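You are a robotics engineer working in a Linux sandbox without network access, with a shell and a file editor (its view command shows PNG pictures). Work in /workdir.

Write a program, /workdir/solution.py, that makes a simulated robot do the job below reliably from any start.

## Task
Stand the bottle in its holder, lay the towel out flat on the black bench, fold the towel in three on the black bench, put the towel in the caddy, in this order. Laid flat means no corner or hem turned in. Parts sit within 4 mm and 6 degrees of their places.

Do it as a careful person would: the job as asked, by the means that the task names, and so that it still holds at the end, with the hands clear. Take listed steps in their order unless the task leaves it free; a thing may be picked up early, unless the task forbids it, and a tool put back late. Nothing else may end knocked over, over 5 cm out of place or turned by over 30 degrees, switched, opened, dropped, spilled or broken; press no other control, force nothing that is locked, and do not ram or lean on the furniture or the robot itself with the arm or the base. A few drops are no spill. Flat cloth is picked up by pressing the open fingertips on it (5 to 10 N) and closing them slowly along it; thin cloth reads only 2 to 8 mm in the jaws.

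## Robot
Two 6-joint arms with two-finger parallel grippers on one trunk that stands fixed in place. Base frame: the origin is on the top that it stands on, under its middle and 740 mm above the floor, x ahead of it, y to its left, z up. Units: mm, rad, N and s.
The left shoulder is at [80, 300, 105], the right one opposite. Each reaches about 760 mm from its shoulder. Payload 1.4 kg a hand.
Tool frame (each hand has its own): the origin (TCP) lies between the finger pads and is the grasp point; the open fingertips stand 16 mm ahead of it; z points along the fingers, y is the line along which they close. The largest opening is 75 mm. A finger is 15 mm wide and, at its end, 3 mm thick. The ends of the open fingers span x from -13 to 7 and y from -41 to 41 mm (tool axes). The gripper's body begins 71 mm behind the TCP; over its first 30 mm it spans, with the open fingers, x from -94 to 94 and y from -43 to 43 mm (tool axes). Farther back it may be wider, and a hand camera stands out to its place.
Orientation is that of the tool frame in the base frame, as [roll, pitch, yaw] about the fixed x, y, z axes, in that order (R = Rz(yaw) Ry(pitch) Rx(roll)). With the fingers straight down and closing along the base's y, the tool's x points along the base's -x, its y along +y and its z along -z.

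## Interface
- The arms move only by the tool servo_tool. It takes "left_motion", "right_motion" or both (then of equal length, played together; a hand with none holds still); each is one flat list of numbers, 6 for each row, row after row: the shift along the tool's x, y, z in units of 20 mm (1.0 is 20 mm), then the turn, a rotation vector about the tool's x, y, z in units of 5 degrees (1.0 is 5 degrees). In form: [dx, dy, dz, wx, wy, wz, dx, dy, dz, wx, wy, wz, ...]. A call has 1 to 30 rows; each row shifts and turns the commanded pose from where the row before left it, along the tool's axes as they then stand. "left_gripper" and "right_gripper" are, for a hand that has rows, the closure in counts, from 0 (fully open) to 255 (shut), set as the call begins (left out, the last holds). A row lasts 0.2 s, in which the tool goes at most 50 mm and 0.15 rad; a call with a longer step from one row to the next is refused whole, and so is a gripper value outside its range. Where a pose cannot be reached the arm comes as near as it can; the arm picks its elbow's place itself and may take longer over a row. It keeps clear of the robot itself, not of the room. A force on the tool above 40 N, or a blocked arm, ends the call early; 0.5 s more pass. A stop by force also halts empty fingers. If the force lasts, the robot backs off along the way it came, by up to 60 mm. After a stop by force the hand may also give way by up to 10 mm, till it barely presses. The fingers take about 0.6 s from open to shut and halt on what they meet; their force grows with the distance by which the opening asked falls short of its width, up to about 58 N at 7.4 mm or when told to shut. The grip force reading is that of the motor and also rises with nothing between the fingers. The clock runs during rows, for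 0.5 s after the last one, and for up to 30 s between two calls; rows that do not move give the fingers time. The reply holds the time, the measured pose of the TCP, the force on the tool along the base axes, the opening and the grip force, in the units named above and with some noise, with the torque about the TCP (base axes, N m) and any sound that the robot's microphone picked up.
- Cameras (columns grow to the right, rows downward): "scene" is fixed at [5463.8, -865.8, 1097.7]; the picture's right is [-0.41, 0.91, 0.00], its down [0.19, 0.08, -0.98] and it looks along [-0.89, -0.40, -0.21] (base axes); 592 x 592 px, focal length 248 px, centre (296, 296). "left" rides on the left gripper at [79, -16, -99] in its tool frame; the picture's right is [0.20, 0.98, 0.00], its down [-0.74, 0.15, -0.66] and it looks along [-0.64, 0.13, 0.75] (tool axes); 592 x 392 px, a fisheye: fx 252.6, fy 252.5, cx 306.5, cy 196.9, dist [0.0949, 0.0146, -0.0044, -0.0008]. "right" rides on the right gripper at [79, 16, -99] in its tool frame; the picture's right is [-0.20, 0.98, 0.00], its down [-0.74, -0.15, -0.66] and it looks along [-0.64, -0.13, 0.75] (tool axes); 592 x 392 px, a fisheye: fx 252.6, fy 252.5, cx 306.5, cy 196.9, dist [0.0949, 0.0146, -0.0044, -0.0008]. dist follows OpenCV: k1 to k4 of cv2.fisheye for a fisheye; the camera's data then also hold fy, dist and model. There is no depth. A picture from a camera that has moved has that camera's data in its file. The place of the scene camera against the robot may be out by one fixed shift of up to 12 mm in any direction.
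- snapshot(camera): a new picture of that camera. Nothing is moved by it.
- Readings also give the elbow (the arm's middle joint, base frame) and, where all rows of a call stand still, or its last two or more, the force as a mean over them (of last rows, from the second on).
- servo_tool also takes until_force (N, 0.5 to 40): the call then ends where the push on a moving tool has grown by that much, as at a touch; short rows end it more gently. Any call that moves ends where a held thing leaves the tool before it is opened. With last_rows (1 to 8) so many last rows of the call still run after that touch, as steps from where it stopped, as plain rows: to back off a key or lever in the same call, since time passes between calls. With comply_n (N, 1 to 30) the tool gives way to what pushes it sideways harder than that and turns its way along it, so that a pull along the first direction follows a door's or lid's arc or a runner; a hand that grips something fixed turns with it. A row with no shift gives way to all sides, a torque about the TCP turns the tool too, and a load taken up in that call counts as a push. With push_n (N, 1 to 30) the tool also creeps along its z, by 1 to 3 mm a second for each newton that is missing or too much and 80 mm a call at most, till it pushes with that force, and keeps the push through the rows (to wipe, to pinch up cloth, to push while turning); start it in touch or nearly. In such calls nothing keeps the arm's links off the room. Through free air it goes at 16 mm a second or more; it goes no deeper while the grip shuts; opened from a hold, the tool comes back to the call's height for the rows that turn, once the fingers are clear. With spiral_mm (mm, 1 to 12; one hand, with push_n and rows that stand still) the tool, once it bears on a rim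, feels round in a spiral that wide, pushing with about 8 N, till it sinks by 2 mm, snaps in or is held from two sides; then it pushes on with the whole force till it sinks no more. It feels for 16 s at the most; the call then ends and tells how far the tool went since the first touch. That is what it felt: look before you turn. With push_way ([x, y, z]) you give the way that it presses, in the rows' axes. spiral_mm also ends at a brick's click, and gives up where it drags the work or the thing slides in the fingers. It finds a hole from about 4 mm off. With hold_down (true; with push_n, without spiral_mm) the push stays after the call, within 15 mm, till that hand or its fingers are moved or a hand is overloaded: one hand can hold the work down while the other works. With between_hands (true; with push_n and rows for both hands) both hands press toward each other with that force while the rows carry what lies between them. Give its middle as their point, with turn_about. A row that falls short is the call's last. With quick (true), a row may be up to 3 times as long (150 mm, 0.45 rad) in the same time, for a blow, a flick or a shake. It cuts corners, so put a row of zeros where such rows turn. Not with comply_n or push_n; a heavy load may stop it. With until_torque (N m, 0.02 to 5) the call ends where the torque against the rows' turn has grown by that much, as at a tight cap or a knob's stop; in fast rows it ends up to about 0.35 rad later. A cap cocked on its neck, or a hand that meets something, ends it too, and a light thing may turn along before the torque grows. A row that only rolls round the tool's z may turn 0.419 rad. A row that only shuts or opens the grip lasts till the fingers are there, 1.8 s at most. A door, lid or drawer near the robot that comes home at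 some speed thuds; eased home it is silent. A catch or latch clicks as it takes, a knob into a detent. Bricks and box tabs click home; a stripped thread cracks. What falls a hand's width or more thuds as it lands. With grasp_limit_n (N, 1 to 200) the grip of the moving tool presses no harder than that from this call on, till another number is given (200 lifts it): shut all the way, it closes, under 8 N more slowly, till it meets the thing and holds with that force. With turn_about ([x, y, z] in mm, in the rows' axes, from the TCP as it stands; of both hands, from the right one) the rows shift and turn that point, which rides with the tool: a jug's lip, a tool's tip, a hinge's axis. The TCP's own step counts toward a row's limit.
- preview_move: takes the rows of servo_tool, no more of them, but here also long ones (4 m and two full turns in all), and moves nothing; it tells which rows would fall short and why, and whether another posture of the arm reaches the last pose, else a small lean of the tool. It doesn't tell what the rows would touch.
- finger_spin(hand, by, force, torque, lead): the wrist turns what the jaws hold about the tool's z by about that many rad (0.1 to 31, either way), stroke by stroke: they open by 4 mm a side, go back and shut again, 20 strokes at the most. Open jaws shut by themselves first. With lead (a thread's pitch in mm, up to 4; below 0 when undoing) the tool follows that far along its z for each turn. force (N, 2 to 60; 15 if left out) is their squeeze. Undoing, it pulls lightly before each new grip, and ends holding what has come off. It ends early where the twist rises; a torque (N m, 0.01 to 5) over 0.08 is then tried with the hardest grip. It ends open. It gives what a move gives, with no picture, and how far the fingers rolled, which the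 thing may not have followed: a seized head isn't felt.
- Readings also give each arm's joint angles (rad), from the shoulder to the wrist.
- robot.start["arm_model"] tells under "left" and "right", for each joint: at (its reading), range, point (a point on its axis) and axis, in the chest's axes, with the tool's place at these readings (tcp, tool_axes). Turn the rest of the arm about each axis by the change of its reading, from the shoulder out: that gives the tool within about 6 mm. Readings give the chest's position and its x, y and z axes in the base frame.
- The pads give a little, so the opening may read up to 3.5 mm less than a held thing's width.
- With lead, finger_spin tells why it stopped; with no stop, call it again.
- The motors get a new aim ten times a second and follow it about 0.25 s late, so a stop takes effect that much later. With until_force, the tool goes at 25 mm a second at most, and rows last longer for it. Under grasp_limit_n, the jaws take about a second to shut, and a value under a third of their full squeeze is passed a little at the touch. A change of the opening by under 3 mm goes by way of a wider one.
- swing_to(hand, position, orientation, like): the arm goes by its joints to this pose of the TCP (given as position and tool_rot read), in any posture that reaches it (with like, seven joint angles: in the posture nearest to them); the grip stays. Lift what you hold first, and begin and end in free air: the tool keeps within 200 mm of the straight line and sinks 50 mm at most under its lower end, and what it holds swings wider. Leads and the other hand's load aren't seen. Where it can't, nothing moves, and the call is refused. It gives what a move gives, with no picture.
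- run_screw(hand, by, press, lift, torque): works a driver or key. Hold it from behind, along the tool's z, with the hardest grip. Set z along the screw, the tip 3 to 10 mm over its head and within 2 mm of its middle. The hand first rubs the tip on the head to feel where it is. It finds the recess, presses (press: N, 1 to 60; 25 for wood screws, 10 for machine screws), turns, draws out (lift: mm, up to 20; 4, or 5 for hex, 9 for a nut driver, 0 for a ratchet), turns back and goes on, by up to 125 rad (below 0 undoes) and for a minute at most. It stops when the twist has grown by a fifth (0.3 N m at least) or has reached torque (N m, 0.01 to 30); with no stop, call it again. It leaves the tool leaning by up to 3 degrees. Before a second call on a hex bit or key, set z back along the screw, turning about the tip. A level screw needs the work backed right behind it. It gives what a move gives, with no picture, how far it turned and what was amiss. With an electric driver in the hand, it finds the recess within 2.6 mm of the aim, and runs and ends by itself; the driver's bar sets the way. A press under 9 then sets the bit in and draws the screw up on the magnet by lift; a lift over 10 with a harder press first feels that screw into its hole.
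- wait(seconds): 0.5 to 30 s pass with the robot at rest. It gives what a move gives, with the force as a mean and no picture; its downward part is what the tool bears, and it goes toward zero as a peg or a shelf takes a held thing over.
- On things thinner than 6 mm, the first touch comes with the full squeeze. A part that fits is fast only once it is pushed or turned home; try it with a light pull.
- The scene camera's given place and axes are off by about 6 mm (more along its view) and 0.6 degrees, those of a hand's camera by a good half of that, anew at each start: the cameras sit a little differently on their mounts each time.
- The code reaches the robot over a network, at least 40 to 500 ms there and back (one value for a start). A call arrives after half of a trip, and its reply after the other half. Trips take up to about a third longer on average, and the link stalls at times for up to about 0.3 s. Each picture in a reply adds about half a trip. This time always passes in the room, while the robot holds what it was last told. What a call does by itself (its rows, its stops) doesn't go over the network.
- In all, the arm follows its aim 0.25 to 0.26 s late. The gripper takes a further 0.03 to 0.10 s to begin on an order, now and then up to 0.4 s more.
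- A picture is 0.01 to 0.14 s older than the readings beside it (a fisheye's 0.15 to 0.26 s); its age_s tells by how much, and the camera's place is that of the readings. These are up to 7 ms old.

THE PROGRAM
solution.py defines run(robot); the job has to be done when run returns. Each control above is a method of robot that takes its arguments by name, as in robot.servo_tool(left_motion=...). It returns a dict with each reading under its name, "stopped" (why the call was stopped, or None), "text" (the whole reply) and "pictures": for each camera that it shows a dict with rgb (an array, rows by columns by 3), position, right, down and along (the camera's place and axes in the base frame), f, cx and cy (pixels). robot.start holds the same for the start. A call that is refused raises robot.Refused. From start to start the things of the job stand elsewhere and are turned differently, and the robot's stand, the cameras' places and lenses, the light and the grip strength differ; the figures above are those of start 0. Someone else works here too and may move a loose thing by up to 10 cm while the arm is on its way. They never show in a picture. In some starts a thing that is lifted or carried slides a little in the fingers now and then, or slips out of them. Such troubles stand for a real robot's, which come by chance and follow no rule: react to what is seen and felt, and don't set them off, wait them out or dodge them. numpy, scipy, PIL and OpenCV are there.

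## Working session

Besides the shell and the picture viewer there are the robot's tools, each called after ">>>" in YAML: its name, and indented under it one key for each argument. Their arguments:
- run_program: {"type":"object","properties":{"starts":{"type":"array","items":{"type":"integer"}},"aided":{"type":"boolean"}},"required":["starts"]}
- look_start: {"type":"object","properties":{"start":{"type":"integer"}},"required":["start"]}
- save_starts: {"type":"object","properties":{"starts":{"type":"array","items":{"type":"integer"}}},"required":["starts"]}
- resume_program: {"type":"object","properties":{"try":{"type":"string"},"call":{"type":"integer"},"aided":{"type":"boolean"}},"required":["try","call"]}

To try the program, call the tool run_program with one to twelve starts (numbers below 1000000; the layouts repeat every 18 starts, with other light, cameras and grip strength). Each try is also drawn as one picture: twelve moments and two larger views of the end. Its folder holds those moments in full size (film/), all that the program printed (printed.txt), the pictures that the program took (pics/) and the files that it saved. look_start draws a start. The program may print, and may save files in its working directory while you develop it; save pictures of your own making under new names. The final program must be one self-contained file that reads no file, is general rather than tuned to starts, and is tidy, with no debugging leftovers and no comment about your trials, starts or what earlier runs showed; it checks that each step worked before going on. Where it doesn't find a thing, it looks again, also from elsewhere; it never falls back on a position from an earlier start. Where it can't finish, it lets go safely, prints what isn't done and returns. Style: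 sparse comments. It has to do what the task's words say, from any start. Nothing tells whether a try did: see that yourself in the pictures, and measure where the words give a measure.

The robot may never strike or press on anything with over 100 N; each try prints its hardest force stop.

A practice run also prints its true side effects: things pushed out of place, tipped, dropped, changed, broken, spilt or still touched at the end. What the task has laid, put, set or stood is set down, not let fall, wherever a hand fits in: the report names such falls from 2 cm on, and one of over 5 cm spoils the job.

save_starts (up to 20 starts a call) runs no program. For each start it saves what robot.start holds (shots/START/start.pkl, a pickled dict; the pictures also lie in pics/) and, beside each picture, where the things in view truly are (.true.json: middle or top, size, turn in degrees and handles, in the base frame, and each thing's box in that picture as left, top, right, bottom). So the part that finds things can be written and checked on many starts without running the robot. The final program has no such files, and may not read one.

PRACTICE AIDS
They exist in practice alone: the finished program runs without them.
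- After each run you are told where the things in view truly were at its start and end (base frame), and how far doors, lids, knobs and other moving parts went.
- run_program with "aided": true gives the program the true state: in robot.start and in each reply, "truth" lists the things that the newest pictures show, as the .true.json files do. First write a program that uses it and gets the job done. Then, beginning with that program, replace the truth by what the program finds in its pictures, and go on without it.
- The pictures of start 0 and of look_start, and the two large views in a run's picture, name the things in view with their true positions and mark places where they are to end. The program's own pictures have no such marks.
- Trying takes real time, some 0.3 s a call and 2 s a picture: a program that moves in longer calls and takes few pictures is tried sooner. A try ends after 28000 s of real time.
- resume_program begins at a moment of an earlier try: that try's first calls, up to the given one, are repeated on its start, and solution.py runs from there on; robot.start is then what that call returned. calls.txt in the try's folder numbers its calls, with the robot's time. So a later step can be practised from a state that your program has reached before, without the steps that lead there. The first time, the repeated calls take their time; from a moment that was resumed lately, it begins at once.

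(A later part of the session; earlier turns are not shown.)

```bash
cd /workdir/dev; cat p1_core.py
```

```text
from collections import namedtuple
from contextlib import suppress

import cv2
import numpy as np
from scipy.ndimage import gaussian_filter1d, maximum_filter1d

HANDS = ("left", "right")
SIDE = {"left": 1.0, "right": -1.0}
JOINTS = [0, 1, 3, 4, 5, 6]
DEG = np.pi / 180
UP = np.array([0.0, 0.0, 1.0])
TIP = np.array([0.0, 0.0, 16.0])
OPENING = 75.0
ROW = np.repeat([20.0, 5 * DEG], 3)


class Trouble(Exception):
    """A step cannot be done."""


# ---------------------------------------------------------------- geometry

def turn(vector):
    return cv2.Rodrigues(np.asarray(vector, float))[0]


def turn_of(matrix):
    return cv2.Rodrigues(matrix)[0].ravel()


def squared(matrix):
    u, _, vt = np.linalg.svd(np.asarray(matrix, float))
    return u @ vt


def norm(v):
    return np.linalg.norm(v, axis=-1)


def unit(v):
    return v / (norm(v)[..., None] + 1e-12)


def at(xy, z):
    return np.array([xy[0], xy[1], z], float)


def heading(v):
    return np.arctan2(v[1], v[0])


def way(angle):
    return np.array([np.cos(angle), np.sin(angle)])


def left_of(v):
    return np.array([-v[1], v[0]])


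def wrapped(angle, period=2 * np.pi):
    return (angle + period / 2) % period - period / 2


def facing(yaw, lean=0.0, bank=0.0):
    """Fingers down and closing across the heading yaw; lean swings their tips toward it."""
    return turn([0, 0, yaw]) @ turn([0, -lean, 0]) @ turn([bank, 0, 0]) @ np.diag([-1.0, 1.0, -1.0])


def tipped(R, toward, angle):
    """Tool axes with the fingertips swung toward a direction on the bench."""
    return turn(np.cross(at(unit(toward), 0), UP) * angle) @ R


class Arm:
    """Kinematics of one arm. A pose is (fingertip point, tool axes)."""

    SAG = np.array([0, 0.08, 0.32, 0.15, 0, 0]) * DEG
    BULK = np.array([(0, side * y, z, r) for side in (-1, 1) for y, z, r in ((40, -5, 8), (48, -55, 20), (50, -100, 35))]
                    + [(79, 0, -115, 30)])  # balls round the open hand, from the fingertips in tool axes
    STIFFNESS = np.array([80, 80, 80, 10, 10, 10]) * 1000.0

    def __init__(self, start, hand):
        model, chest = start["arm_model"][hand], np.array(start["chest position"])
        self.zero = np.array(model["at"])[JOINTS]
        self.limits = np.array(model["range"])[JOINTS]
        self.points = np.array(model["point"])[JOINTS] + chest
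        self.axes = unit(np.array(model["axis"])[JOINTS])
        self.tool = squared(np.array(model["tool_axes"]).T)
        self.tip = np.array(model["tcp"]) + chest + self.tool @ TIP
        self.base = self.points[0, :2]
        picture = start["pictures"][hand]
        lens = squared(np.array([picture[k] for k in ("right", "down", "along")]).T)
        self.mount = self.tool.T @ (picture["position"] - self.tip), self.tool.T @ lens
        self.tint = np.ones(3, np.float32)  # gains that take the colour cast out of the camera
        self.errors = np.zeros(18)  # joint offsets; the camera's shift and turn; the base's shift and turn

    def chain(self, q, as_read=False):
        base = np.zeros(6) if as_read else self.errors[12:]
        R, points, axes = turn(base[3:]), [], []
        t = base[:3] + self.points[0] - R @ self.points[0]
        for point, axis, angle in zip(self.points, self.axes, q - self.zero):
            points.append(R @ point + t)
            axes.append(R @ axis)
            R = R @ turn(axis * angle)
            t = points[-1] - R @ point
        return R @ self.tip + t, R @ self.tool, np.array(points), np.array(axes)

    def pose(self, q):
        return self.chain(q)[:2]

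    def reported(self, read):
        """The TCP and tool axes that the robot reports at these joint readings."""
        tip, R = self.chain(read, as_read=True)[:2]
        return tip - R @ TIP, R

    def camera(self, q):
        tip, R = self.pose(q)
        return tip + R @ (self.mount[0] + self.errors[6:9]), R @ turn(self.errors[9:12]) @ self.mount[1]

    def error(self, q):
        """True joint angles less the read ones: offsets, and sag under the arm's weight."""
        _, R, P, A = self.chain(q)
        centres = np.vstack([(P[1:4] + P[2:5]) / 2, P[5], P[5] + R @ [10, 0, 40]])
        weights = np.triu(np.ones((6, 5)), -1) * [12.8, 9.8, 3.9, 3.9, 6.9]
        levers = (weights @ centres - weights.sum(1)[:, None] * P) / 1000
        return self.errors[:6] + self.SAG * (levers[:, 0] * A[:, 1] - levers[:, 1] * A[:, 0])

    def pushing(self, q, force):
        """The aim for the soft joints that makes the fingertips push with this force at q."""
        tip, _, P, A = self.chain(q)
        return q + np.cross(A, tip - P) @ force / self.STIFFNESS

    def balls(self, q):
        """Centres and radii of balls round the hand, the wrist and the forearm."""
        tip, R, P, A = self.chain(q)
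        motor = P[4] + 28 * A[4] * np.sign(A[4] @ (P[4] - P[5]))
        centres = np.vstack([tip + self.BULK[:, :3] @ R.T, np.linspace(P[2], P[3], 6), P[4:], motor])
        return centres, np.r_[self.BULK[:, 3], np.full(9, 40)]

    def mast_gap(self, q):
        """Room left to the mast: a thick foot, then a pole that leans back."""
        centres, radii = self.balls(q)
        above = np.maximum(0, centres[:, 2] - radii - 105)
        return (np.hypot(centres[:, 0] + 0.3 * above, centres[:, 1]) - radii - np.interp(above, [0, 20], [50, 30])).min()

    def solve(self, pose, seed=None, margin=0.04):
        """True joint angles for a pose, or None."""
        if seed is None:
            bearing = heading(pose[0][:2] - self.base) * self.axes[0, 2]
            seed = np.r_[bearing, 0.4, 1.6, 0.9, 1.57, 0]
        q = np.array(seed, float)
        low, high = (self.limits + self.error(q)[:, None] + [margin, -margin]).T
        for _ in range(40):
            tip, R, P, A = self.chain(q)
            miss = np.r_[pose[0] - tip, 200 * turn_of(pose[1] @ R.T)]
            if norm(miss) < 0.1:
                return q
            J = np.vstack([np.cross(A, tip - P).T, 200 * A.T])
            step = np.linalg.solve(J.T @ J + 30 * np.eye(6), J.T @ miss)
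            q, last = np.clip(q + step / max(1, abs(step).max() / 0.5), low, high), q
            if norm(q - last) < 1e-4:
                break
        return None


# ---------------------------------------------------------------- pictures

class View:
    """One picture of a hand's fisheye camera, placed by the calibrated arm."""

    # The fingers and the body in the left camera, with a margin, as (shut, open); mirrored for the right one.
    GRIPPER = np.array([[[(304, 143), (320, 150), (315, 325), (180, 320), (205, 265), (226, 242)],
                         [(236, 132), (252, 140), (226, 325), (140, 345), (104, 268), (120, 238)]],
                        [[(298, 160), (314, 145), (330, 156), (392, 262), (412, 325), (295, 325)],
                         [(356, 175), (376, 158), (392, 168), (470, 262), (492, 322), (343, 330)]],
                        [[(172, 312), (295, 305), (312, 292), (440, 325), (440, 400), (175, 400)],
                         [(140, 335), (295, 312), (312, 290), (492, 310), (448, 400), (175, 400)]]]) - [306.5, 196.9]

    def __init__(self, picture, hand, arm, read, width):
        self.raw, self.hand, self.arm, self.read = np.asarray(picture["rgb"]), hand, arm, read
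        self.focal = np.array([picture["f"], picture["fy"]])
        self.centre = np.array([picture["cx"], picture["cy"]])
        self.dist = picture["dist"]
        self.play = np.zeros(6)
        free = np.zeros(self.raw.shape[:2], np.uint8)
        cv2.circle(free, tuple(int(c) for c in self.centre), int(1.21 * self.focal[0]), 1, -1)
        self.lens = free > 0
        for shut, wide in self.GRIPPER * [SIDE[hand], 1] * self.focal / 252.6 + self.centre:
            cv2.fillPoly(free, [(shut + (wide - shut) * width / OPENING).astype(np.int32)], 0)
        self.free = free > 0
        self.place()

    @property
    def rgb(self):
        return self.raw * self.arm.tint

    def place(self):
        self.q = self.read + self.arm.error(self.read) + self.play
        self.eye, self.axes = self.arm.camera(self.q)

    def bent(self, angle):
        k, a = self.dist, np.minimum(angle, 1.5) ** 2
        return angle * (1 + a * (k[0] + a * (k[1] + a * (k[2] + a * k[3]))))

    def pixel(self, points):
        local = (np.asarray(points, float) - self.eye) @ self.axes
        angle = np.arctan2(norm(local[..., :2]), local[..., 2])
        return self.centre + self.focal * unit(local[..., :2]) * self.bent(angle)[..., None]

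    def local_ray(self, pixels):
        m = (np.asarray(pixels, float) - self.centre) / self.focal
        table = np.linspace(0, 1.5, 600)
        angle = np.interp(norm(m), self.bent(table), table)[..., None]
        return np.concatenate([unit(m) * np.sin(angle), np.cos(angle)], -1)

    def ray(self, pixels):
        return self.local_ray(pixels) @ self.axes.T

    def ground(self, pixels, z=0.0):
        ray = self.ray(pixels)
        return self.eye + ray * ((z - self.eye[2]) / np.minimum(ray[..., 2:], -1e-3))

    def sample(self, image, points):
        uv = self.pixel(points).astype(np.float32)
        flat = uv.reshape(-1, uv.shape[-2], 2)
        out = cv2.remap(np.asarray(image, np.float32), flat, None, cv2.INTER_LINEAR)
        return out.reshape(uv.shape[:-1] + image.shape[2:])


def grid(x0, x1, y0, y1, step, z=0.0):
    X, Y = np.meshgrid(np.arange(x0, x1, step), np.arange(y0, y1, step), indexing="ij")
    return np.stack([X, Y, np.full(X.shape, z)], -1).astype(float)


def blur(image, sigma):
    return cv2.GaussianBlur(np.asarray(image, np.float32), (0, 0), sigma)


def disc(radius):
    return cv2.getStructuringElement(cv2.MORPH_ELLIPSE, (2 * radius + 1, 2 * radius + 1))


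def shrunk(mask, radius):
    return cv2.erode(mask.astype(np.uint8), disc(radius)) > 0


def grown(mask, radius):
    return cv2.dilate(mask.astype(np.uint8), disc(radius)) > 0


# ---------------------------------------------------------------- self-calibration

GRAIN = grid(-160, 680, -760, 760, 2.0)


def bench_grain(view):
    """The bench's faint mottling seen from above, and where it shows."""
    smooth = blur(view.rgb, 1.2) + 4
    level = np.log(smooth.mean(2))
    slope = np.hypot(*np.gradient(level))
    plain = view.free & (smooth.max(2) < 1.42 * smooth.min(2)) & (smooth.mean(2) < 160) & (slope < 0.022)
    near = norm(GRAIN - view.eye) ** 2 < 1000 * view.eye[2]
    mask = ((view.sample(shrunk(plain, 2), GRAIN) > 0.99) & near).astype(np.float32)
    level = view.sample(np.log(view.rgb.mean(2) + 4), GRAIN) * mask
    grain = blur(level, 1) / (blur(mask, 1) + 1e-4) - blur(level, 5) / (blur(mask, 5) + 1e-4)
    grain = np.clip(grain, -0.04, 0.04) * mask
    return grain / (np.sqrt(blur(grain ** 2, 8) / (blur(mask, 8) + 1e-3)) + 0.002), mask


def match_grain(first, second, reach, half=20):
    """Pairs of bench points at which two views show the same patch."""
    (a, mask_a), (b, mask_b) = first, second
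    shared = cv2.blur(mask_a * mask_b, (2 * half, 2 * half))
    edge, pairs = half + reach, []
    for x in range(edge, a.shape[0] - edge, half):
        for y in range(edge, a.shape[1] - edge, half):
            if shared[x, y] < 0.6:
                continue
            fit = cv2.matchTemplate(b[x - edge:x + edge, y - edge:y + edge],
                                    a[x - half:x + half, y - half:y + half], cv2.TM_CCORR_NORMED)
            _, peak, _, (j, i) = cv2.minMaxLoc(fit)
            if peak > 0.5 and 0 < i < 2 * reach and 0 < j < 2 * reach:
                sides = np.array([[fit[i - 1, j], fit[i + 1, j]], [fit[i, j - 1], fit[i, j + 1]]])
                fine = (sides[:, 1] - sides[:, 0]) / (4 * peak - 2 * sides.sum(1) + 1e-9)
                pairs.append((GRAIN[x, y], GRAIN[x, y] + at(2 * (fine + [i - reach, j - reach]), 0)))
    return np.array(pairs).reshape(-1, 2, 3)


def cross_matrix(vectors):
    return np.cross(np.eye(3), vectors[..., None, :])


class Calibration:
    """Fits the arms' errors so that all views agree on the bench's mottling."""

    SPREAD = np.repeat([1.5 * DEG, 3.0, 0.4 * DEG, 4.0, 0.5 * DEG], [6, 3, 3, 3, 3])
    PLAY = 0.15 * DEG

    def __init__(self, views):
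        self.views, self.values = list(views), np.zeros(36 + 6 * len(views))
        for reach in (36, 12, 4):
            self.grains, self.links = [], []
            for i in range(len(views)):
                self.link(i, reach)
            self.agreed = self.adjust(reach, 12)

    def add(self, view):
        self.views.append(view)
        self.values = np.r_[self.values, np.zeros(6)]
        self.link(len(self.views) - 1, 8)
        self.adjust(4, 5)

    def link(self, i, reach):
        a = self.views[i]
        self.grains.append(bench_grain(a))
        for j, b in enumerate(self.views[:min(i, 20)]):
            pairs = match_grain(self.grains[i], self.grains[j], reach)
            if len(pairs) >= 3:
                self.links.append((i, j, unit(pairs[:, 0] - a.eye) @ a.axes, unit(pairs[:, 1] - b.eye) @ b.axes))

    def motion(self, i):
        """Which values move the camera of view i, and how."""
        view = self.views[i]
        _, R, P, A = view.arm.chain(view.q)
        joints = np.vstack([np.cross(A, view.eye - P).T, A.T])
        base = np.eye(6)
        base[:3, 3:] = -cross_matrix(view.eye - P[0])
        index = np.r_[18 * HANDS.index(view.hand) + np.arange(18), 36 + 6 * i + np.arange(6)]
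        return index, np.hstack([joints, np.kron(np.eye(2), R), base, joints])

    def adjust(self, reach, rounds):
        spread = np.r_[self.SPREAD, self.SPREAD, np.full(len(self.values) - 36, self.PLAY)]
        for k in range(rounds):
            motions = [self.motion(i) for i in range(len(self.views))]
            H, slope, agreed = np.diag(spread ** -2.0), self.values / spread ** 2, 0
            tolerance = max(0.7, reach * 0.5 * 0.65 ** k) / 250
            for i, j, rays_a, rays_b in self.links:
                a, b = self.views[i], self.views[j]
                rays = rays_a @ a.axes.T
                drops = -rays * (a.eye[2] / rays[:, 2:])
                slide = np.eye(3) - (rays / rays[:, 2:])[:, :, None] * UP
                seen = a.eye + drops - b.eye
                along = unit(seen)
                across = (np.eye(3) - along[:, :, None] * along[:, None]) / norm(seen)[:, None, None]
                by_a = across @ np.concatenate([slide, -slide @ cross_matrix(drops)], 2)
                by_b = np.concatenate([-across, cross_matrix(along)], 2)
                J = np.hstack([by_a.reshape(-1, 6) @ motions[i][1], by_b.reshape(-1, 6) @ motions[j][1]])
                index = np.r_[motions[i][0], motions[j][0]]
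                miss = along - rays_b @ b.axes.T
                weight = np.repeat((tolerance / (tolerance ** 2 + norm(miss) ** 2)) ** 2, 3)
                np.add.at(H, np.ix_(index, index), J.T @ (J * weight[:, None]))
                np.add.at(slope, index, J.T @ (weight * miss.ravel()))
                agreed += np.sum(norm(miss) < 1 / 250)
            self.values = self.values - np.linalg.solve(H, slope)
            for view, (index, _) in zip(self.views, motions):
                view.arm.errors, view.play = np.split(self.values[index], [18])
                view.place()
        return agreed


# ---------------------------------------------------------------- motion

def between(a, b, t):
    return a[0] + (b[0] - a[0]) * t, turn(turn_of(b[1] @ a[1].T) * t) @ a[1]


def steps_for(a, b, pace):
    shift = (b[0] - b[1] @ TIP) - (a[0] - a[1] @ TIP)
    return max(norm(shift) / pace, norm(b[0] - a[0]) / pace, norm(turn_of(b[1] @ a[1].T)) / 0.13)


class Rig:
    """Both arms, moved and read in calibrated coordinates."""

    def __init__(self, robot):
        self.robot, self.now = robot, robot.start
        self.arms = {hand: Arm(robot.start, hand) for hand in HANDS}
        self.sent = {hand: self.read(hand) for hand in HANDS}  # joint readings last asked for
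        self.adrift = set(HANDS)  # hands whose commanded pose is only roughly known
        self.laden = set()  # hands that have pinched the towel
        self.calibration = None

    def read(self, hand):
        return np.array(self.now[hand + "_joint angles"])[JOINTS]

    def joints(self, hand):
        return self.read(hand) + self.arms[hand].error(self.read(hand))

    def aim(self, hand):
        return self.sent[hand] + self.arms[hand].error(self.sent[hand])

    def pose(self, hand):
        return self.arms[hand].pose(self.joints(hand))

    def width(self, hand):
        return self.now[hand + "_gripper_width"]

    def force(self, hand):
        return np.array(self.now[hand + "_ft_force"])

    def look(self, hand, learn=False):
        picture = self.robot.snapshot(camera=hand)["pictures"][hand]
        view = View(picture, hand, self.arms[hand], self.read(hand), self.width(hand))
        if learn:
            self.calibration.add(view)
        return view

    def send(self, rows, widths=None, **options):
        """Play rows of (shift in mm, turn in rad); tells why they stopped, if they did."""
        count = max([len(r) for r in rows.values()] + [1])
        hands = set(rows) | set(widths or ())
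        for first in range(0, count, 30):
            call = dict(options)
            for hand in hands:
                block = np.zeros((min(30, count - first), 6))
                part = np.reshape(rows.get(hand, []), (-1, 6))[first:first + 30]
                block[:len(part)] = part / ROW
                call[hand + "_motion"] = block.ravel().tolist()
                if widths and hand in widths:
                    call[hand + "_gripper"] = int(round(255 * np.clip(1 - widths[hand] / OPENING, 0, 1)))
            try:
                self.now = self.robot.servo_tool(**call)
            except self.robot.Refused as refusal:
                return f"refused: {refusal}"
            if self.now["stopped"] or "out of reach" in self.now["text"]:
                return self.now["stopped"] or "out of reach"
        return None

    def rows(self, hand, path):
        arm = self.arms[hand]
        poses = [arm.reported(read) for read in [self.sent[hand]] + [q - arm.error(q) for q in path]]
        return np.array([np.r_[Ra.T @ (b - a), turn_of(Ra.T @ Rb)] for (a, Ra), (b, Rb) in zip(poses, poses[1:])])

    def play(self, paths, widths=None, still=0, **options):
        """Follow lists of true joint angles."""
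        rows = {}
        for hand, path in paths.items():
            rows[hand] = np.vstack([self.rows(hand, path), np.zeros((still, 6))])
            self.sent[hand] = path[-1] - self.arms[hand].error(path[-1])
        stopped = self.send(rows, widths, **options)
        if stopped:
            self.sent.update({hand: self.read(hand) for hand in paths})
            self.adrift |= set(paths)
            raise Trouble(f"a move was stopped ({stopped})")

    def grip(self, widths, rows=4, **options):
        self.send({hand: np.zeros((rows, 6)) for hand in widths}, widths, **options)

    def arms_gap(self, left, right):
        (a, radii_a), (b, radii_b) = self.arms["left"].balls(left), self.arms["right"].balls(right)
        return (norm(a[:, None] - b) - radii_a[:, None] - radii_b).min()

    def clear(self, routes, slack=10):
        """Whether the hands can go through these poses, even if they miss the last ones by the slack."""
        rows, stations = {}, {}
        for hand, route in routes.items():
            point, R = route[-1]
            misses = [(point + at(way(k * 60 * DEG) * slack * [1, SIDE[hand]], 0), R) for k in range(6)]
            joints = [self.arms[hand].solve(pose, margin=0.01) for pose in route + misses]
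            if any(q is None for q in joints):
                return False
            path = list(np.linspace(self.aim(hand), joints[0], 9)[1:]) + joints[1:]
            rows[hand + "_motion"] = (self.rows(hand, path) / ROW).ravel().tolist()
            stations[hand] = joints[:len(route)]
        if len(routes) == 2 and min(map(self.arms_gap, stations["left"], stations["right"])) < 9:
            return False
        try:
            return "every row is in reach" in self.robot.preview_move(**rows)["text"]
        except self.robot.Refused:
            return False

    def jump(self, hand, read):
        """Go to these joint readings by a way that the robot picks itself."""
        tcp, R = self.arms[hand].reported(read)
        rpy = [np.arctan2(R[2, 1], R[2, 2]), -np.arcsin(R[2, 0]), np.arctan2(R[1, 0], R[0, 0])]
        try:
            self.now = self.robot.swing_to(hand=hand, position=tcp.tolist(), orientation=[float(a) for a in rpy],
                                           like=np.insert(read, 2, 0).tolist())
        except self.robot.Refused:
            return
        self.sent[hand] = read
        self.adrift.discard(hand)

    def anchor(self, hands):
        """Rows are relative, so after a stop the commanded pose is set anew, in free air."""
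        for hand in sorted(self.adrift & set(hands)):
            self.jump(hand, self.read(hand))

    def arcs(self, goals, pace=42):
        count = 1
        for hand, goal in goals.items():
            poses = [self.arms[hand].pose(q) for q in np.linspace(self.aim(hand), goal, 13)]
            count = max(count, int(12 * max(steps_for(a, b, pace) for a, b in zip(poses, poses[1:]))) + 1)
        return {hand: list(np.linspace(self.aim(hand), goal, count + 1)[1:]) for hand, goal in goals.items()}

    def swing(self, goals, widths=None, pace=42, still=0):
        """Go to true joint angles through free air, straight in joint space."""
        self.anchor(goals)
        if widths or any(abs(goal - self.aim(hand)).max() > 1e-3 for hand, goal in goals.items()):
            self.play(self.arcs(goals, pace), widths, still)

    def plan(self, routes, pace=30, starts=None):
        """Joint paths along straight lines through each hand's poses, or None if out of reach."""
        starts = starts or {hand: self.aim(hand) for hand in routes}
        chains = {hand: [self.arms[hand].pose(starts[hand])] + list(route) for hand, route in routes.items()}
        paths = {hand: [starts[hand]] for hand in routes}
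        for k in range(len(next(iter(routes.values())))):
            count = int(max(steps_for(c[k], c[k + 1], pace) for c in chains.values())) + 1
            for hand, chain in chains.items():
                for t in np.arange(1, count + 1) / count:
                    q = self.arms[hand].solve(between(chain[k], chain[k + 1], t), paths[hand][-1], 0.0)
                    if q is None:
                        return None
                    paths[hand].append(q)
        return {hand: path[1:] for hand, path in paths.items()}

    def lag(self, hand):
        """How far friction and load keep the joints behind their aim."""
        return np.clip(self.aim(hand) - self.joints(hand), -2 * DEG, 2 * DEG)

    def move(self, routes, pace=30, widths=None, still=0, exact=False, **options):
        """Follow straight lines; an exact move makes up for the present lag."""
        lags = {hand: self.lag(hand) * exact for hand in routes}
        paths = self.plan(routes, pace, {hand: self.aim(hand) - lags[hand] for hand in routes})
        if paths is None:
            raise Trouble("a place is out of reach")
        self.play({hand: [q + lags[hand] for q in path] for hand, path in paths.items()}, widths, still, **options)

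    def settle(self, poses, within=2.0):
        for _ in range(3):
            off = {hand: [pose] for hand, pose in poses.items() if norm(self.pose(hand)[0] - pose[0]) > within}
            if off:
                self.move(off, 15, still=1, exact=True)


OVER_MIDDLE = np.array([0.2, -0.2, 1.27, 1.43, 1.05, 1.62])
OVER_SIDE = np.array([-0.45, -0.15, 1.15, 1.43, 1.97, -1.95])
OVERVIEW = np.array([-0.35, -0.3, 1.35, 1.43, 1.1, 1.95])
ACROSS = np.array([-0.69, -0.21, 2.51, 1.14, 0.27, 1.56])
PARKED = np.array([0.1, -0.1, 1.45, 1.25, 1.57, 0.0])
ASIDE = np.array([-0.6, -0.1, 1.45, 1.25, 1.57, 0.0])
TOUR = [OVER_MIDDLE, np.array([-0.63, -0.72, 2.46, 1.33, 0.28, 1.17]), np.array([-0.01, 0.44, 1.46, 1.2, 0.17, 0.5]),
        np.array([0.9, -0.37, 1.85, 1.25, 1.61, -1.48]), OVER_SIDE]


def balance(rig):
    for hand, arm in rig.arms.items():
        bench = [view.sample(view.raw, GRAIN)[mask > 0][::20]
                 for view, (_, mask) in zip(rig.calibration.views, rig.calibration.grains) if view.hand == hand]
        colours = np.vstack(bench) + 1
        arm.tint = np.median(colours.mean(1, keepdims=True) / colours, 0)


def survey(rig):
    """Look from several postures, calibrate, and return the views."""
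    rig.swing({hand: PARKED for hand in HANDS})
    views = []
    for goals in list(zip(TOUR, TOUR[::-1])) + [(OVERVIEW, OVERVIEW)]:
        rig.swing(dict(zip(HANDS, goals)), still=2)
        views += [rig.look(hand) for hand in HANDS]
    rig.swing({hand: PARKED for hand in HANDS})
    rig.calibration = Calibration(views)
    if rig.calibration.agreed < 60:
        raise Trouble("the cameras could not be calibrated on the bench")
    balance(rig)
    return views
```

```bash
cd /workdir/dev; cat p3_bottle.py
```

```text
# ---------------------------------------------------------------- the work place

class Site:
    """What is known of the bench: its front edge, the holder, the towel, and which hand serves the caddy."""

    def __init__(self, rig):
        self.views, self.towel = survey(rig), None
        self.front = bench_front(self.views)
        self.home = np.array([min(self.front - TOWEL / 2 - 6, 305), 0])
        self.holder = find_holder(self.views)
        if self.holder is None:
            self.find_holder(rig)
        self.main, self.helper = HANDS if self.holder[1] > 0 else HANDS[::-1]

    def find_holder(self, rig):
        for view in look_round(rig, (OVER_SIDE, OVER_MIDDLE)):
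            holder = holder_in(view)
            if holder is not None:
                self.holder = holder[:2]
                return view
        raise Trouble("the holder is not to be seen")


def other(hand):
    return HANDS[1 - HANDS.index(hand)]


def look_from(rig, hand, posture):
    if rig.pose(other(hand))[0][1] * SIDE[hand] > -330 or min(rig.pose(h)[0][2] for h in HANDS) < 200:
        rig.swing({other(hand): ASIDE, hand: PARKED})
    rig.swing({hand: posture}, {hand: 0}, still=2)
    return rig.look(hand)


def look_round(rig, postures, hands=HANDS):
    """Views from these postures, then from others near them."""
    for shift in (0, -0.35, 0.35):
        for posture in postures:
            for hand in hands:
                yield look_from(rig, hand, posture + [shift, 0, 0, 0, 0, 0])
    rig.swing({hand: ASIDE for hand in HANDS})


def raised(pose, height):
    return pose[0] + UP * height, pose[1]


def eased(arm, pose, toward=None):
    """The pose, leant as far as the wrist needs: toward a direction, or else away from the arm's base."""
    for lean in range(0, 80, 3):
        leant = pose[0], tipped(pose[1], pose[0][:2] - arm.base if toward is None else toward, lean * DEG)
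        if arm.solve(leant, margin=0.08) is not None:
            return leant
    if toward is None:
        raise Trouble("a place is out of reach")
    return eased(arm, (pose[0], tipped(pose[1], toward, 20 * DEG)))


def circling(arm, a, b):
    """Poses from a to b that keep to an arc round the arm's base."""
    ra, rb = a[0][:2] - arm.base, b[0][:2] - arm.base
    sweep = heading(rb) - heading(ra)
    back = turn(-UP * sweep)
    level = at(arm.base, 0) + back @ (b[0] - at(arm.base, 0)), back @ b[1]
    poses = []
    for t in np.linspace(0, 1, int(abs(sweep) / 0.25) + 2)[1:]:
        (point, R), on = between(a, level, t), turn(UP * sweep * t)
        poses.append((at(arm.base, 0) + on @ (point - at(arm.base, 0)), on @ R))
    return poses


# ---------------------------------------------------------------- the bottle

CARRY_HEIGHT = 74.0
LAST_RESORT = 1000
Grip = namedtuple("Grip", "hand yaw lean")


def bottle_grip(bottle, grip):
    R = facing(grip.yaw, grip.lean)
    return bottle.foot + (65 * UP if bottle.stands() else 55 * bottle.axis + 4 * UP) + R @ TIP, R


def standoff(pose, distance=90):
    return pose[0] + unit(1.3 * UP - pose[1][:, 2]) * distance, pose[1]


def can_stand(axis):
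    """Whether a bottle held with its axis this way, in tool axes, can be stood on the bench."""
    return axis[0] < 0.2 and axis[2] < -0.53


def grips_on(rig, hand, bottle, room):
    """The (cost, grip, route) of each way in which this arm reaches the bottle, cheapest first."""
    arm, options = rig.arms[hand], []
    if bottle.stands():
        grips = [(abs(swerve) + cost, Grip(hand, heading(bottle.foot[:2] - arm.base) + swerve * DEG, lean * DEG))
                 for lean, cost in ((30, 0), (20, 30), (45, LAST_RESORT)) for swerve in range(-75, 76, 15)]
    else:
        grips = [(2 * abs(lean), Grip(hand, heading(bottle.axis) + yaw, lean * DEG))
                 for yaw in (0, np.pi) for lean in range(-45, 46, 10)]
    for cost, grip in grips:
        pose = point, R = bottle_grip(bottle, grip)
        route = [standoff(pose), standoff(pose, 45), raised(pose, CARRY_HEIGHT), pose]
        joints = [arm.solve(p) for p in route]
        if all(q is not None for q in joints) and point[2] - 87 * R[2, 2] - 94 * abs(R[2, 0]) > 14:
            gap = min(map(arm.mast_gap, joints))
            if gap > room:
                options.append((cost + 3 * max(0, 50 - gap) + LAST_RESORT * (not can_stand(bottle.axis @ R)), grip, route))
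    return sorted(options, key=lambda option: option[0])


def choose_grip(rig, site, bottle, failed):
    """The best grip that is in reach and unlike those that failed; by the caddy's hand if that has room."""
    def fresh(grip):
        return not any(grip.hand == old.hand and grip.lean == old.lean and abs(wrapped(grip.yaw - old.yaw)) < 8 * DEG
                       for old in failed)

    for last_resort in (False, True):
        for hand, room in ((site.main, 35), (site.helper, 5), (site.main, 5)):
            options = [(grip, route) for cost, grip, route in grips_on(rig, hand, bottle, room)
                       if (cost >= LAST_RESORT) == last_resort and fresh(grip)][:14]
            if options:
                rig.swing({hand: PARKED if rig.pose(hand)[0][2] > 200 else rig.aim(hand), other(hand): ASIDE})
            for slack in (16, 6):
                for grip, route in options:
                    if rig.clear({hand: route}, slack):
                        return grip
    failed.clear()
    raise Trouble("the bottle is out of reach")


class Held:
    """The bottle in a hand; foot and axis are in the tool's axes, from the fingertips."""

    def __init__(self, rig, hand, foot, axis):
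        self.rig, self.hand = rig, hand
        tip, R = rig.pose(hand)
        self.foot, self.axis = R.T @ (foot - tip), R.T @ axis

    def felt(self):
        return 34 < self.rig.width(self.hand) < 46

    def check(self):
        """Measure how the bottle sits in the fingers now."""
        if not self.felt():
            raise Trouble("the bottle is not in the fingers")
        view = self.rig.look(self.hand)
        tip, R = self.rig.pose(self.hand)
        axis, side = R @ self.axis, R[:, 1]
        ahead, still = np.cross(side, axis), np.zeros(3)
        for doubt in (1, 2.5):
            bottle = Bottle(view, tip + R @ self.foot, axis,
                            [np.r_[ahead * 4 * doubt, still], np.r_[axis * 5 * doubt, still], np.r_[side * 2, still],
                             np.r_[-ahead * 6.5, ahead * 0.1] * doubt, np.r_[-side * 1.3, side * 0.02]])
            if bottle.strength > 0.42:
                self.foot, self.axis = R.T @ (bottle.foot - tip), R.T @ bottle.axis
                return view
        raise Trouble("the bottle is not seen in the fingers")

    def where(self):
        tip, R = self.rig.pose(self.hand)
        return tip + R @ self.foot

    def pose(self, foot, yaw=None, lying=False):
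        """The hand's pose that has the bottle upright, or lying, with its foot there."""
        R = self.rig.pose(self.hand)[1]
        axis = R @ self.axis
        aim = unit(at(axis, 0)) if lying else UP
        R = turn(np.cross(axis, aim) / np.sinc(np.arccos(min(1, axis @ aim)) / np.pi)) @ R
        if yaw is not None:
            R = turn(UP * wrapped(yaw + np.pi / 2 - heading(R[:, 1]))) @ R
        return foot - R @ self.foot, R

    def carry(self, place):
        rig, hand, arm = self.rig, self.hand, self.rig.arms[self.hand]
        rig.anchor([hand])
        lifted = eased(arm, self.pose(at(self.where(), CARRY_HEIGHT)))
        over = eased(arm, self.pose(at(place, CARRY_HEIGHT), heading(place - arm.base)))
        rig.move({hand: [lifted]}, 20)
        rig.settle({hand: lifted}, 8)
        rig.move({hand: circling(arm, lifted, over)}, still=1)
        return self.check()

    def lower(self, place, heights):
        for height in heights:
            self.rig.move({self.hand: [self.pose(at(place, height))]}, 10, still=1, exact=True)

    def hover(self, height):
        """Go straight up or down till the bottle's lowest point is at this height."""
        rig, pose = self.rig, self.rig.pose(self.hand)
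        upright = pose[1][2] @ self.axis
        lowest = self.where()[2] + min(0, CAP_HEIGHT * upright) - BOTTLE_RADIUS * np.sqrt(max(0, 1 - upright ** 2))
        rig.move({self.hand: [eased(rig.arms[self.hand], raised(pose, height - lowest))]}, 15, still=1, exact=True)

    def release(self):
        rig, hand = self.rig, self.hand
        rig.grip({hand: 66})
        rig.move({hand: [standoff(rig.pose(hand), 35), eased(rig.arms[hand], standoff(rig.pose(hand)))]}, 20, still=1)
        rig.grip({hand: OPENING}, 2)
        return rig.look(hand)


def take_bottle(rig, bottle, grip):
    """Close in on the bottle, looking at it on the way. Gives it as held, or None and what was seen in its stead."""
    hand, pose = grip.hand, bottle_grip(bottle, grip)
    rig.swing({hand: rig.arms[hand].solve(standoff(pose))}, {hand: OPENING}, still=2)
    for distance, allowed in ((45, 15), (20, 8)):
        before, bottle = bottle, bottle_in(rig.look(hand), bottle)
        if not bottle or norm((bottle.foot - before.foot)[:2]) > allowed or bottle.axis @ before.axis < 0.97:
            rig.move({hand: [standoff(pose)]})
            return None, bottle
        bottle.foot[2] *= not bottle.stands()
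        pose = bottle_grip(bottle, grip)
        rig.move({hand: [standoff(pose, distance)]}, 20, still=1, exact=distance < 45)
    rig.move({hand: [pose]}, 10, still=1, exact=True)
    rig.settle({hand: pose}, 3)
    rig.grip({hand: 0}, 6, grasp_limit_n=35)
    held = Held(rig, hand, bottle.foot, bottle.axis)
    if bottle.stands() or not held.felt():
        held.check()
    return held, None


def free_spot(rig, site, held, hands):
    """A bare place on the bench for the held bottle, which these hands reach."""
    spots = grid(140, site.front - 70, -340, 341, 10.0).reshape(-1, 3)[:, :2]
    reach = np.array([norm(spots - rig.arms[hand].base) for hand in hands])
    cloth = towel_points(site.views)
    gap = norm(spots[:, None] - cloth[::max(1, len(cloth) // 500)]).min(1) if len(cloth) else np.full(len(spots), 99.0)
    least = np.interp(-held.axis[2], [0.55, 0.8], [370, 250]) if can_stand(held.axis) else 280
    fine = (norm(spots - rig.arms[held.hand].base) > least) & (reach.min(0) > 250) & (reach.max(0) < 530)
    fine &= (norm(spots) > 230) & (gap > 45)
    if not fine.any():
        raise Trouble("there is no free place on the bench")
    cost = norm(spots - held.where()[:2]) + 0.5 * reach.max(0) + 8 * np.maximum(0, 90 - gap)
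    return spots[fine][np.argmin(cost[fine])]


def lay_down(held, place):
    """Lay a fallen bottle across the arm's reach, from where it can be stood up."""
    rig, hand, arm = held.rig, held.hand, held.rig.arms[held.hand]
    radial = heading(place - arm.base)
    for yaw in sorted(radial + np.array([-90, 90]) * DEG, key=lambda yaw: left_of(way(yaw)) @ -rig.pose(hand)[1][:2, 1]):
        R = held.pose(0, yaw, lying=True)[1]
        route = [eased(arm, (at(place, z), R)) for z in (100, 30)]
        if rig.clear({hand: route}):
            rig.swing({hand: arm.solve(route[0])}, pace=25)
            rig.move({hand: route[1:]}, 20, still=1)
            return held.hover(-1)
    raise Trouble("the bottle cannot be laid down")


def set_down(rig, site, held, hands):
    """Put the bottle on the free bench, standing if the grip allows it. Gives it as it is then seen."""
    place = free_spot(rig, site, held, hands)
    if rig.pose(held.hand)[1][2] @ held.axis < 0.9:
        held.hover(55)
    if not can_stand(held.axis):
        lay_down(held, place)
        return bottle_in(held.release())
    held.carry(place)
    held.lower(place, (25, 8, -1))
    for _ in range(2):
        if held.where()[2] > 2:
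            held.lower(place, [-2])
    return standing_bottle(held.release(), 0, place)


def insert(rig, site, held):
    for _ in range(4):
        holder = holder_in(held.carry(site.holder))
        if holder is None:
            raise Trouble("the holder is not where it was")
        moved, site.holder = norm(holder[:2] - site.holder), holder[:2]
        if moved > 15:
            continue
        rim = holder[2]
        held.lower(holder, (rim + 16, rim + 6))
        rig.settle({held.hand: held.pose(at(holder, rim + 4))}, 2)
        held.lower(holder, (rim - 14, rim - RIM + FLOOR - 2))
        if held.where()[2] < rim - 20:
            held.lower(holder, [rim - RIM + FLOOR - 2])
            held.check()
        if held.where()[2] < rim - RIM + FLOOR + 5:
            return standing_bottle(held.release(), FLOOR, holder)
    raise Trouble("the bottle does not go into the holder")


def locate_bottle(rig, site):
    site.views = []
    for view in look_round(rig, (OVER_MIDDLE, OVER_SIDE), (site.main, site.helper)):
        site.views.append(view)
        holder, bottle = holder_in(view), bottle_in(view)
        if holder is not None:
            site.holder = holder[:2]
        if bottle:
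            return bottle
    raise Trouble("the bottle is not to be seen")


def stand_bottle(rig, site):
    bottle, failed = find_bottle(site.views), []
    for _ in range(12):
        grip = held = None
        try:
            bottle = bottle or locate_bottle(rig, site)
            note("seen", bottle.foot, bottle.axis * 100, round(bottle.strength, 2), site.holder, thing(rig, 'bottle') and (thing(rig, 'bottle')['centre'], thing(rig, 'bottle').get('tilt')))
            if bottle.stands() and norm(bottle.foot[:2] - site.holder) < 8:
                return
            stood, grip = bottle.stands(), choose_grip(rig, site, bottle, failed)
            note("grip", grip.hand, round(grip.yaw / DEG), round(grip.lean / DEG))
            held, bottle = take_bottle(rig, bottle, grip)
            if held and stood and grip.hand == site.main and grip.lean < 40 * DEG:
                bottle = insert(rig, site, held)
            elif held:
                bottle = set_down(rig, site, held, HANDS if stood else [grip.hand])
        except Trouble as trouble:
            print("standing the bottle:", trouble)
            bottle = None
            if grip and not held:
                failed.append(grip)
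            let_go(rig, site, held)
    raise Trouble("the bottle is not in its holder")


def let_go(rig, site, held=None):
    """Put down what the hands hold and lift them clear."""
    for last in (False, True):
        try:
            if held and held.felt() and last:
                held.hover(0)
            elif held and held.felt():
                set_down(rig, site, held, [held.hand])
            elif rig.laden:
                lower_towel(rig, site)
        except Trouble as trouble:
            print("letting go:", trouble)
    rig.grip({hand: 60 for hand in HANDS})
    rig.laden.clear()
    for hand in sorted(HANDS, key=lambda hand: -SIDE[hand] * rig.pose(hand)[0][1]) * 2:
        withdraw(rig, hand)


def withdraw(rig, hand):
    """Lift the hand clear: back along its fingers or, where the robot's body is in the way, outward first."""
    arm = rig.arms[hand]
    for outward in (0, 40, 40):
        point, R = rig.pose(hand)
        if point[2] < 120:
            point = point + (at(unit(point[:2] - arm.base) * outward, 8) if outward else -40 * R[:, 2])
            with suppress(Trouble):
                rig.move({hand: [eased(arm, (at(point, z), R)) for z in (point[2], 140)]}, 20)
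    try:
        rig.swing({hand: ASIDE})
    except Trouble:
        rig.jump(hand, ASIDE)
```

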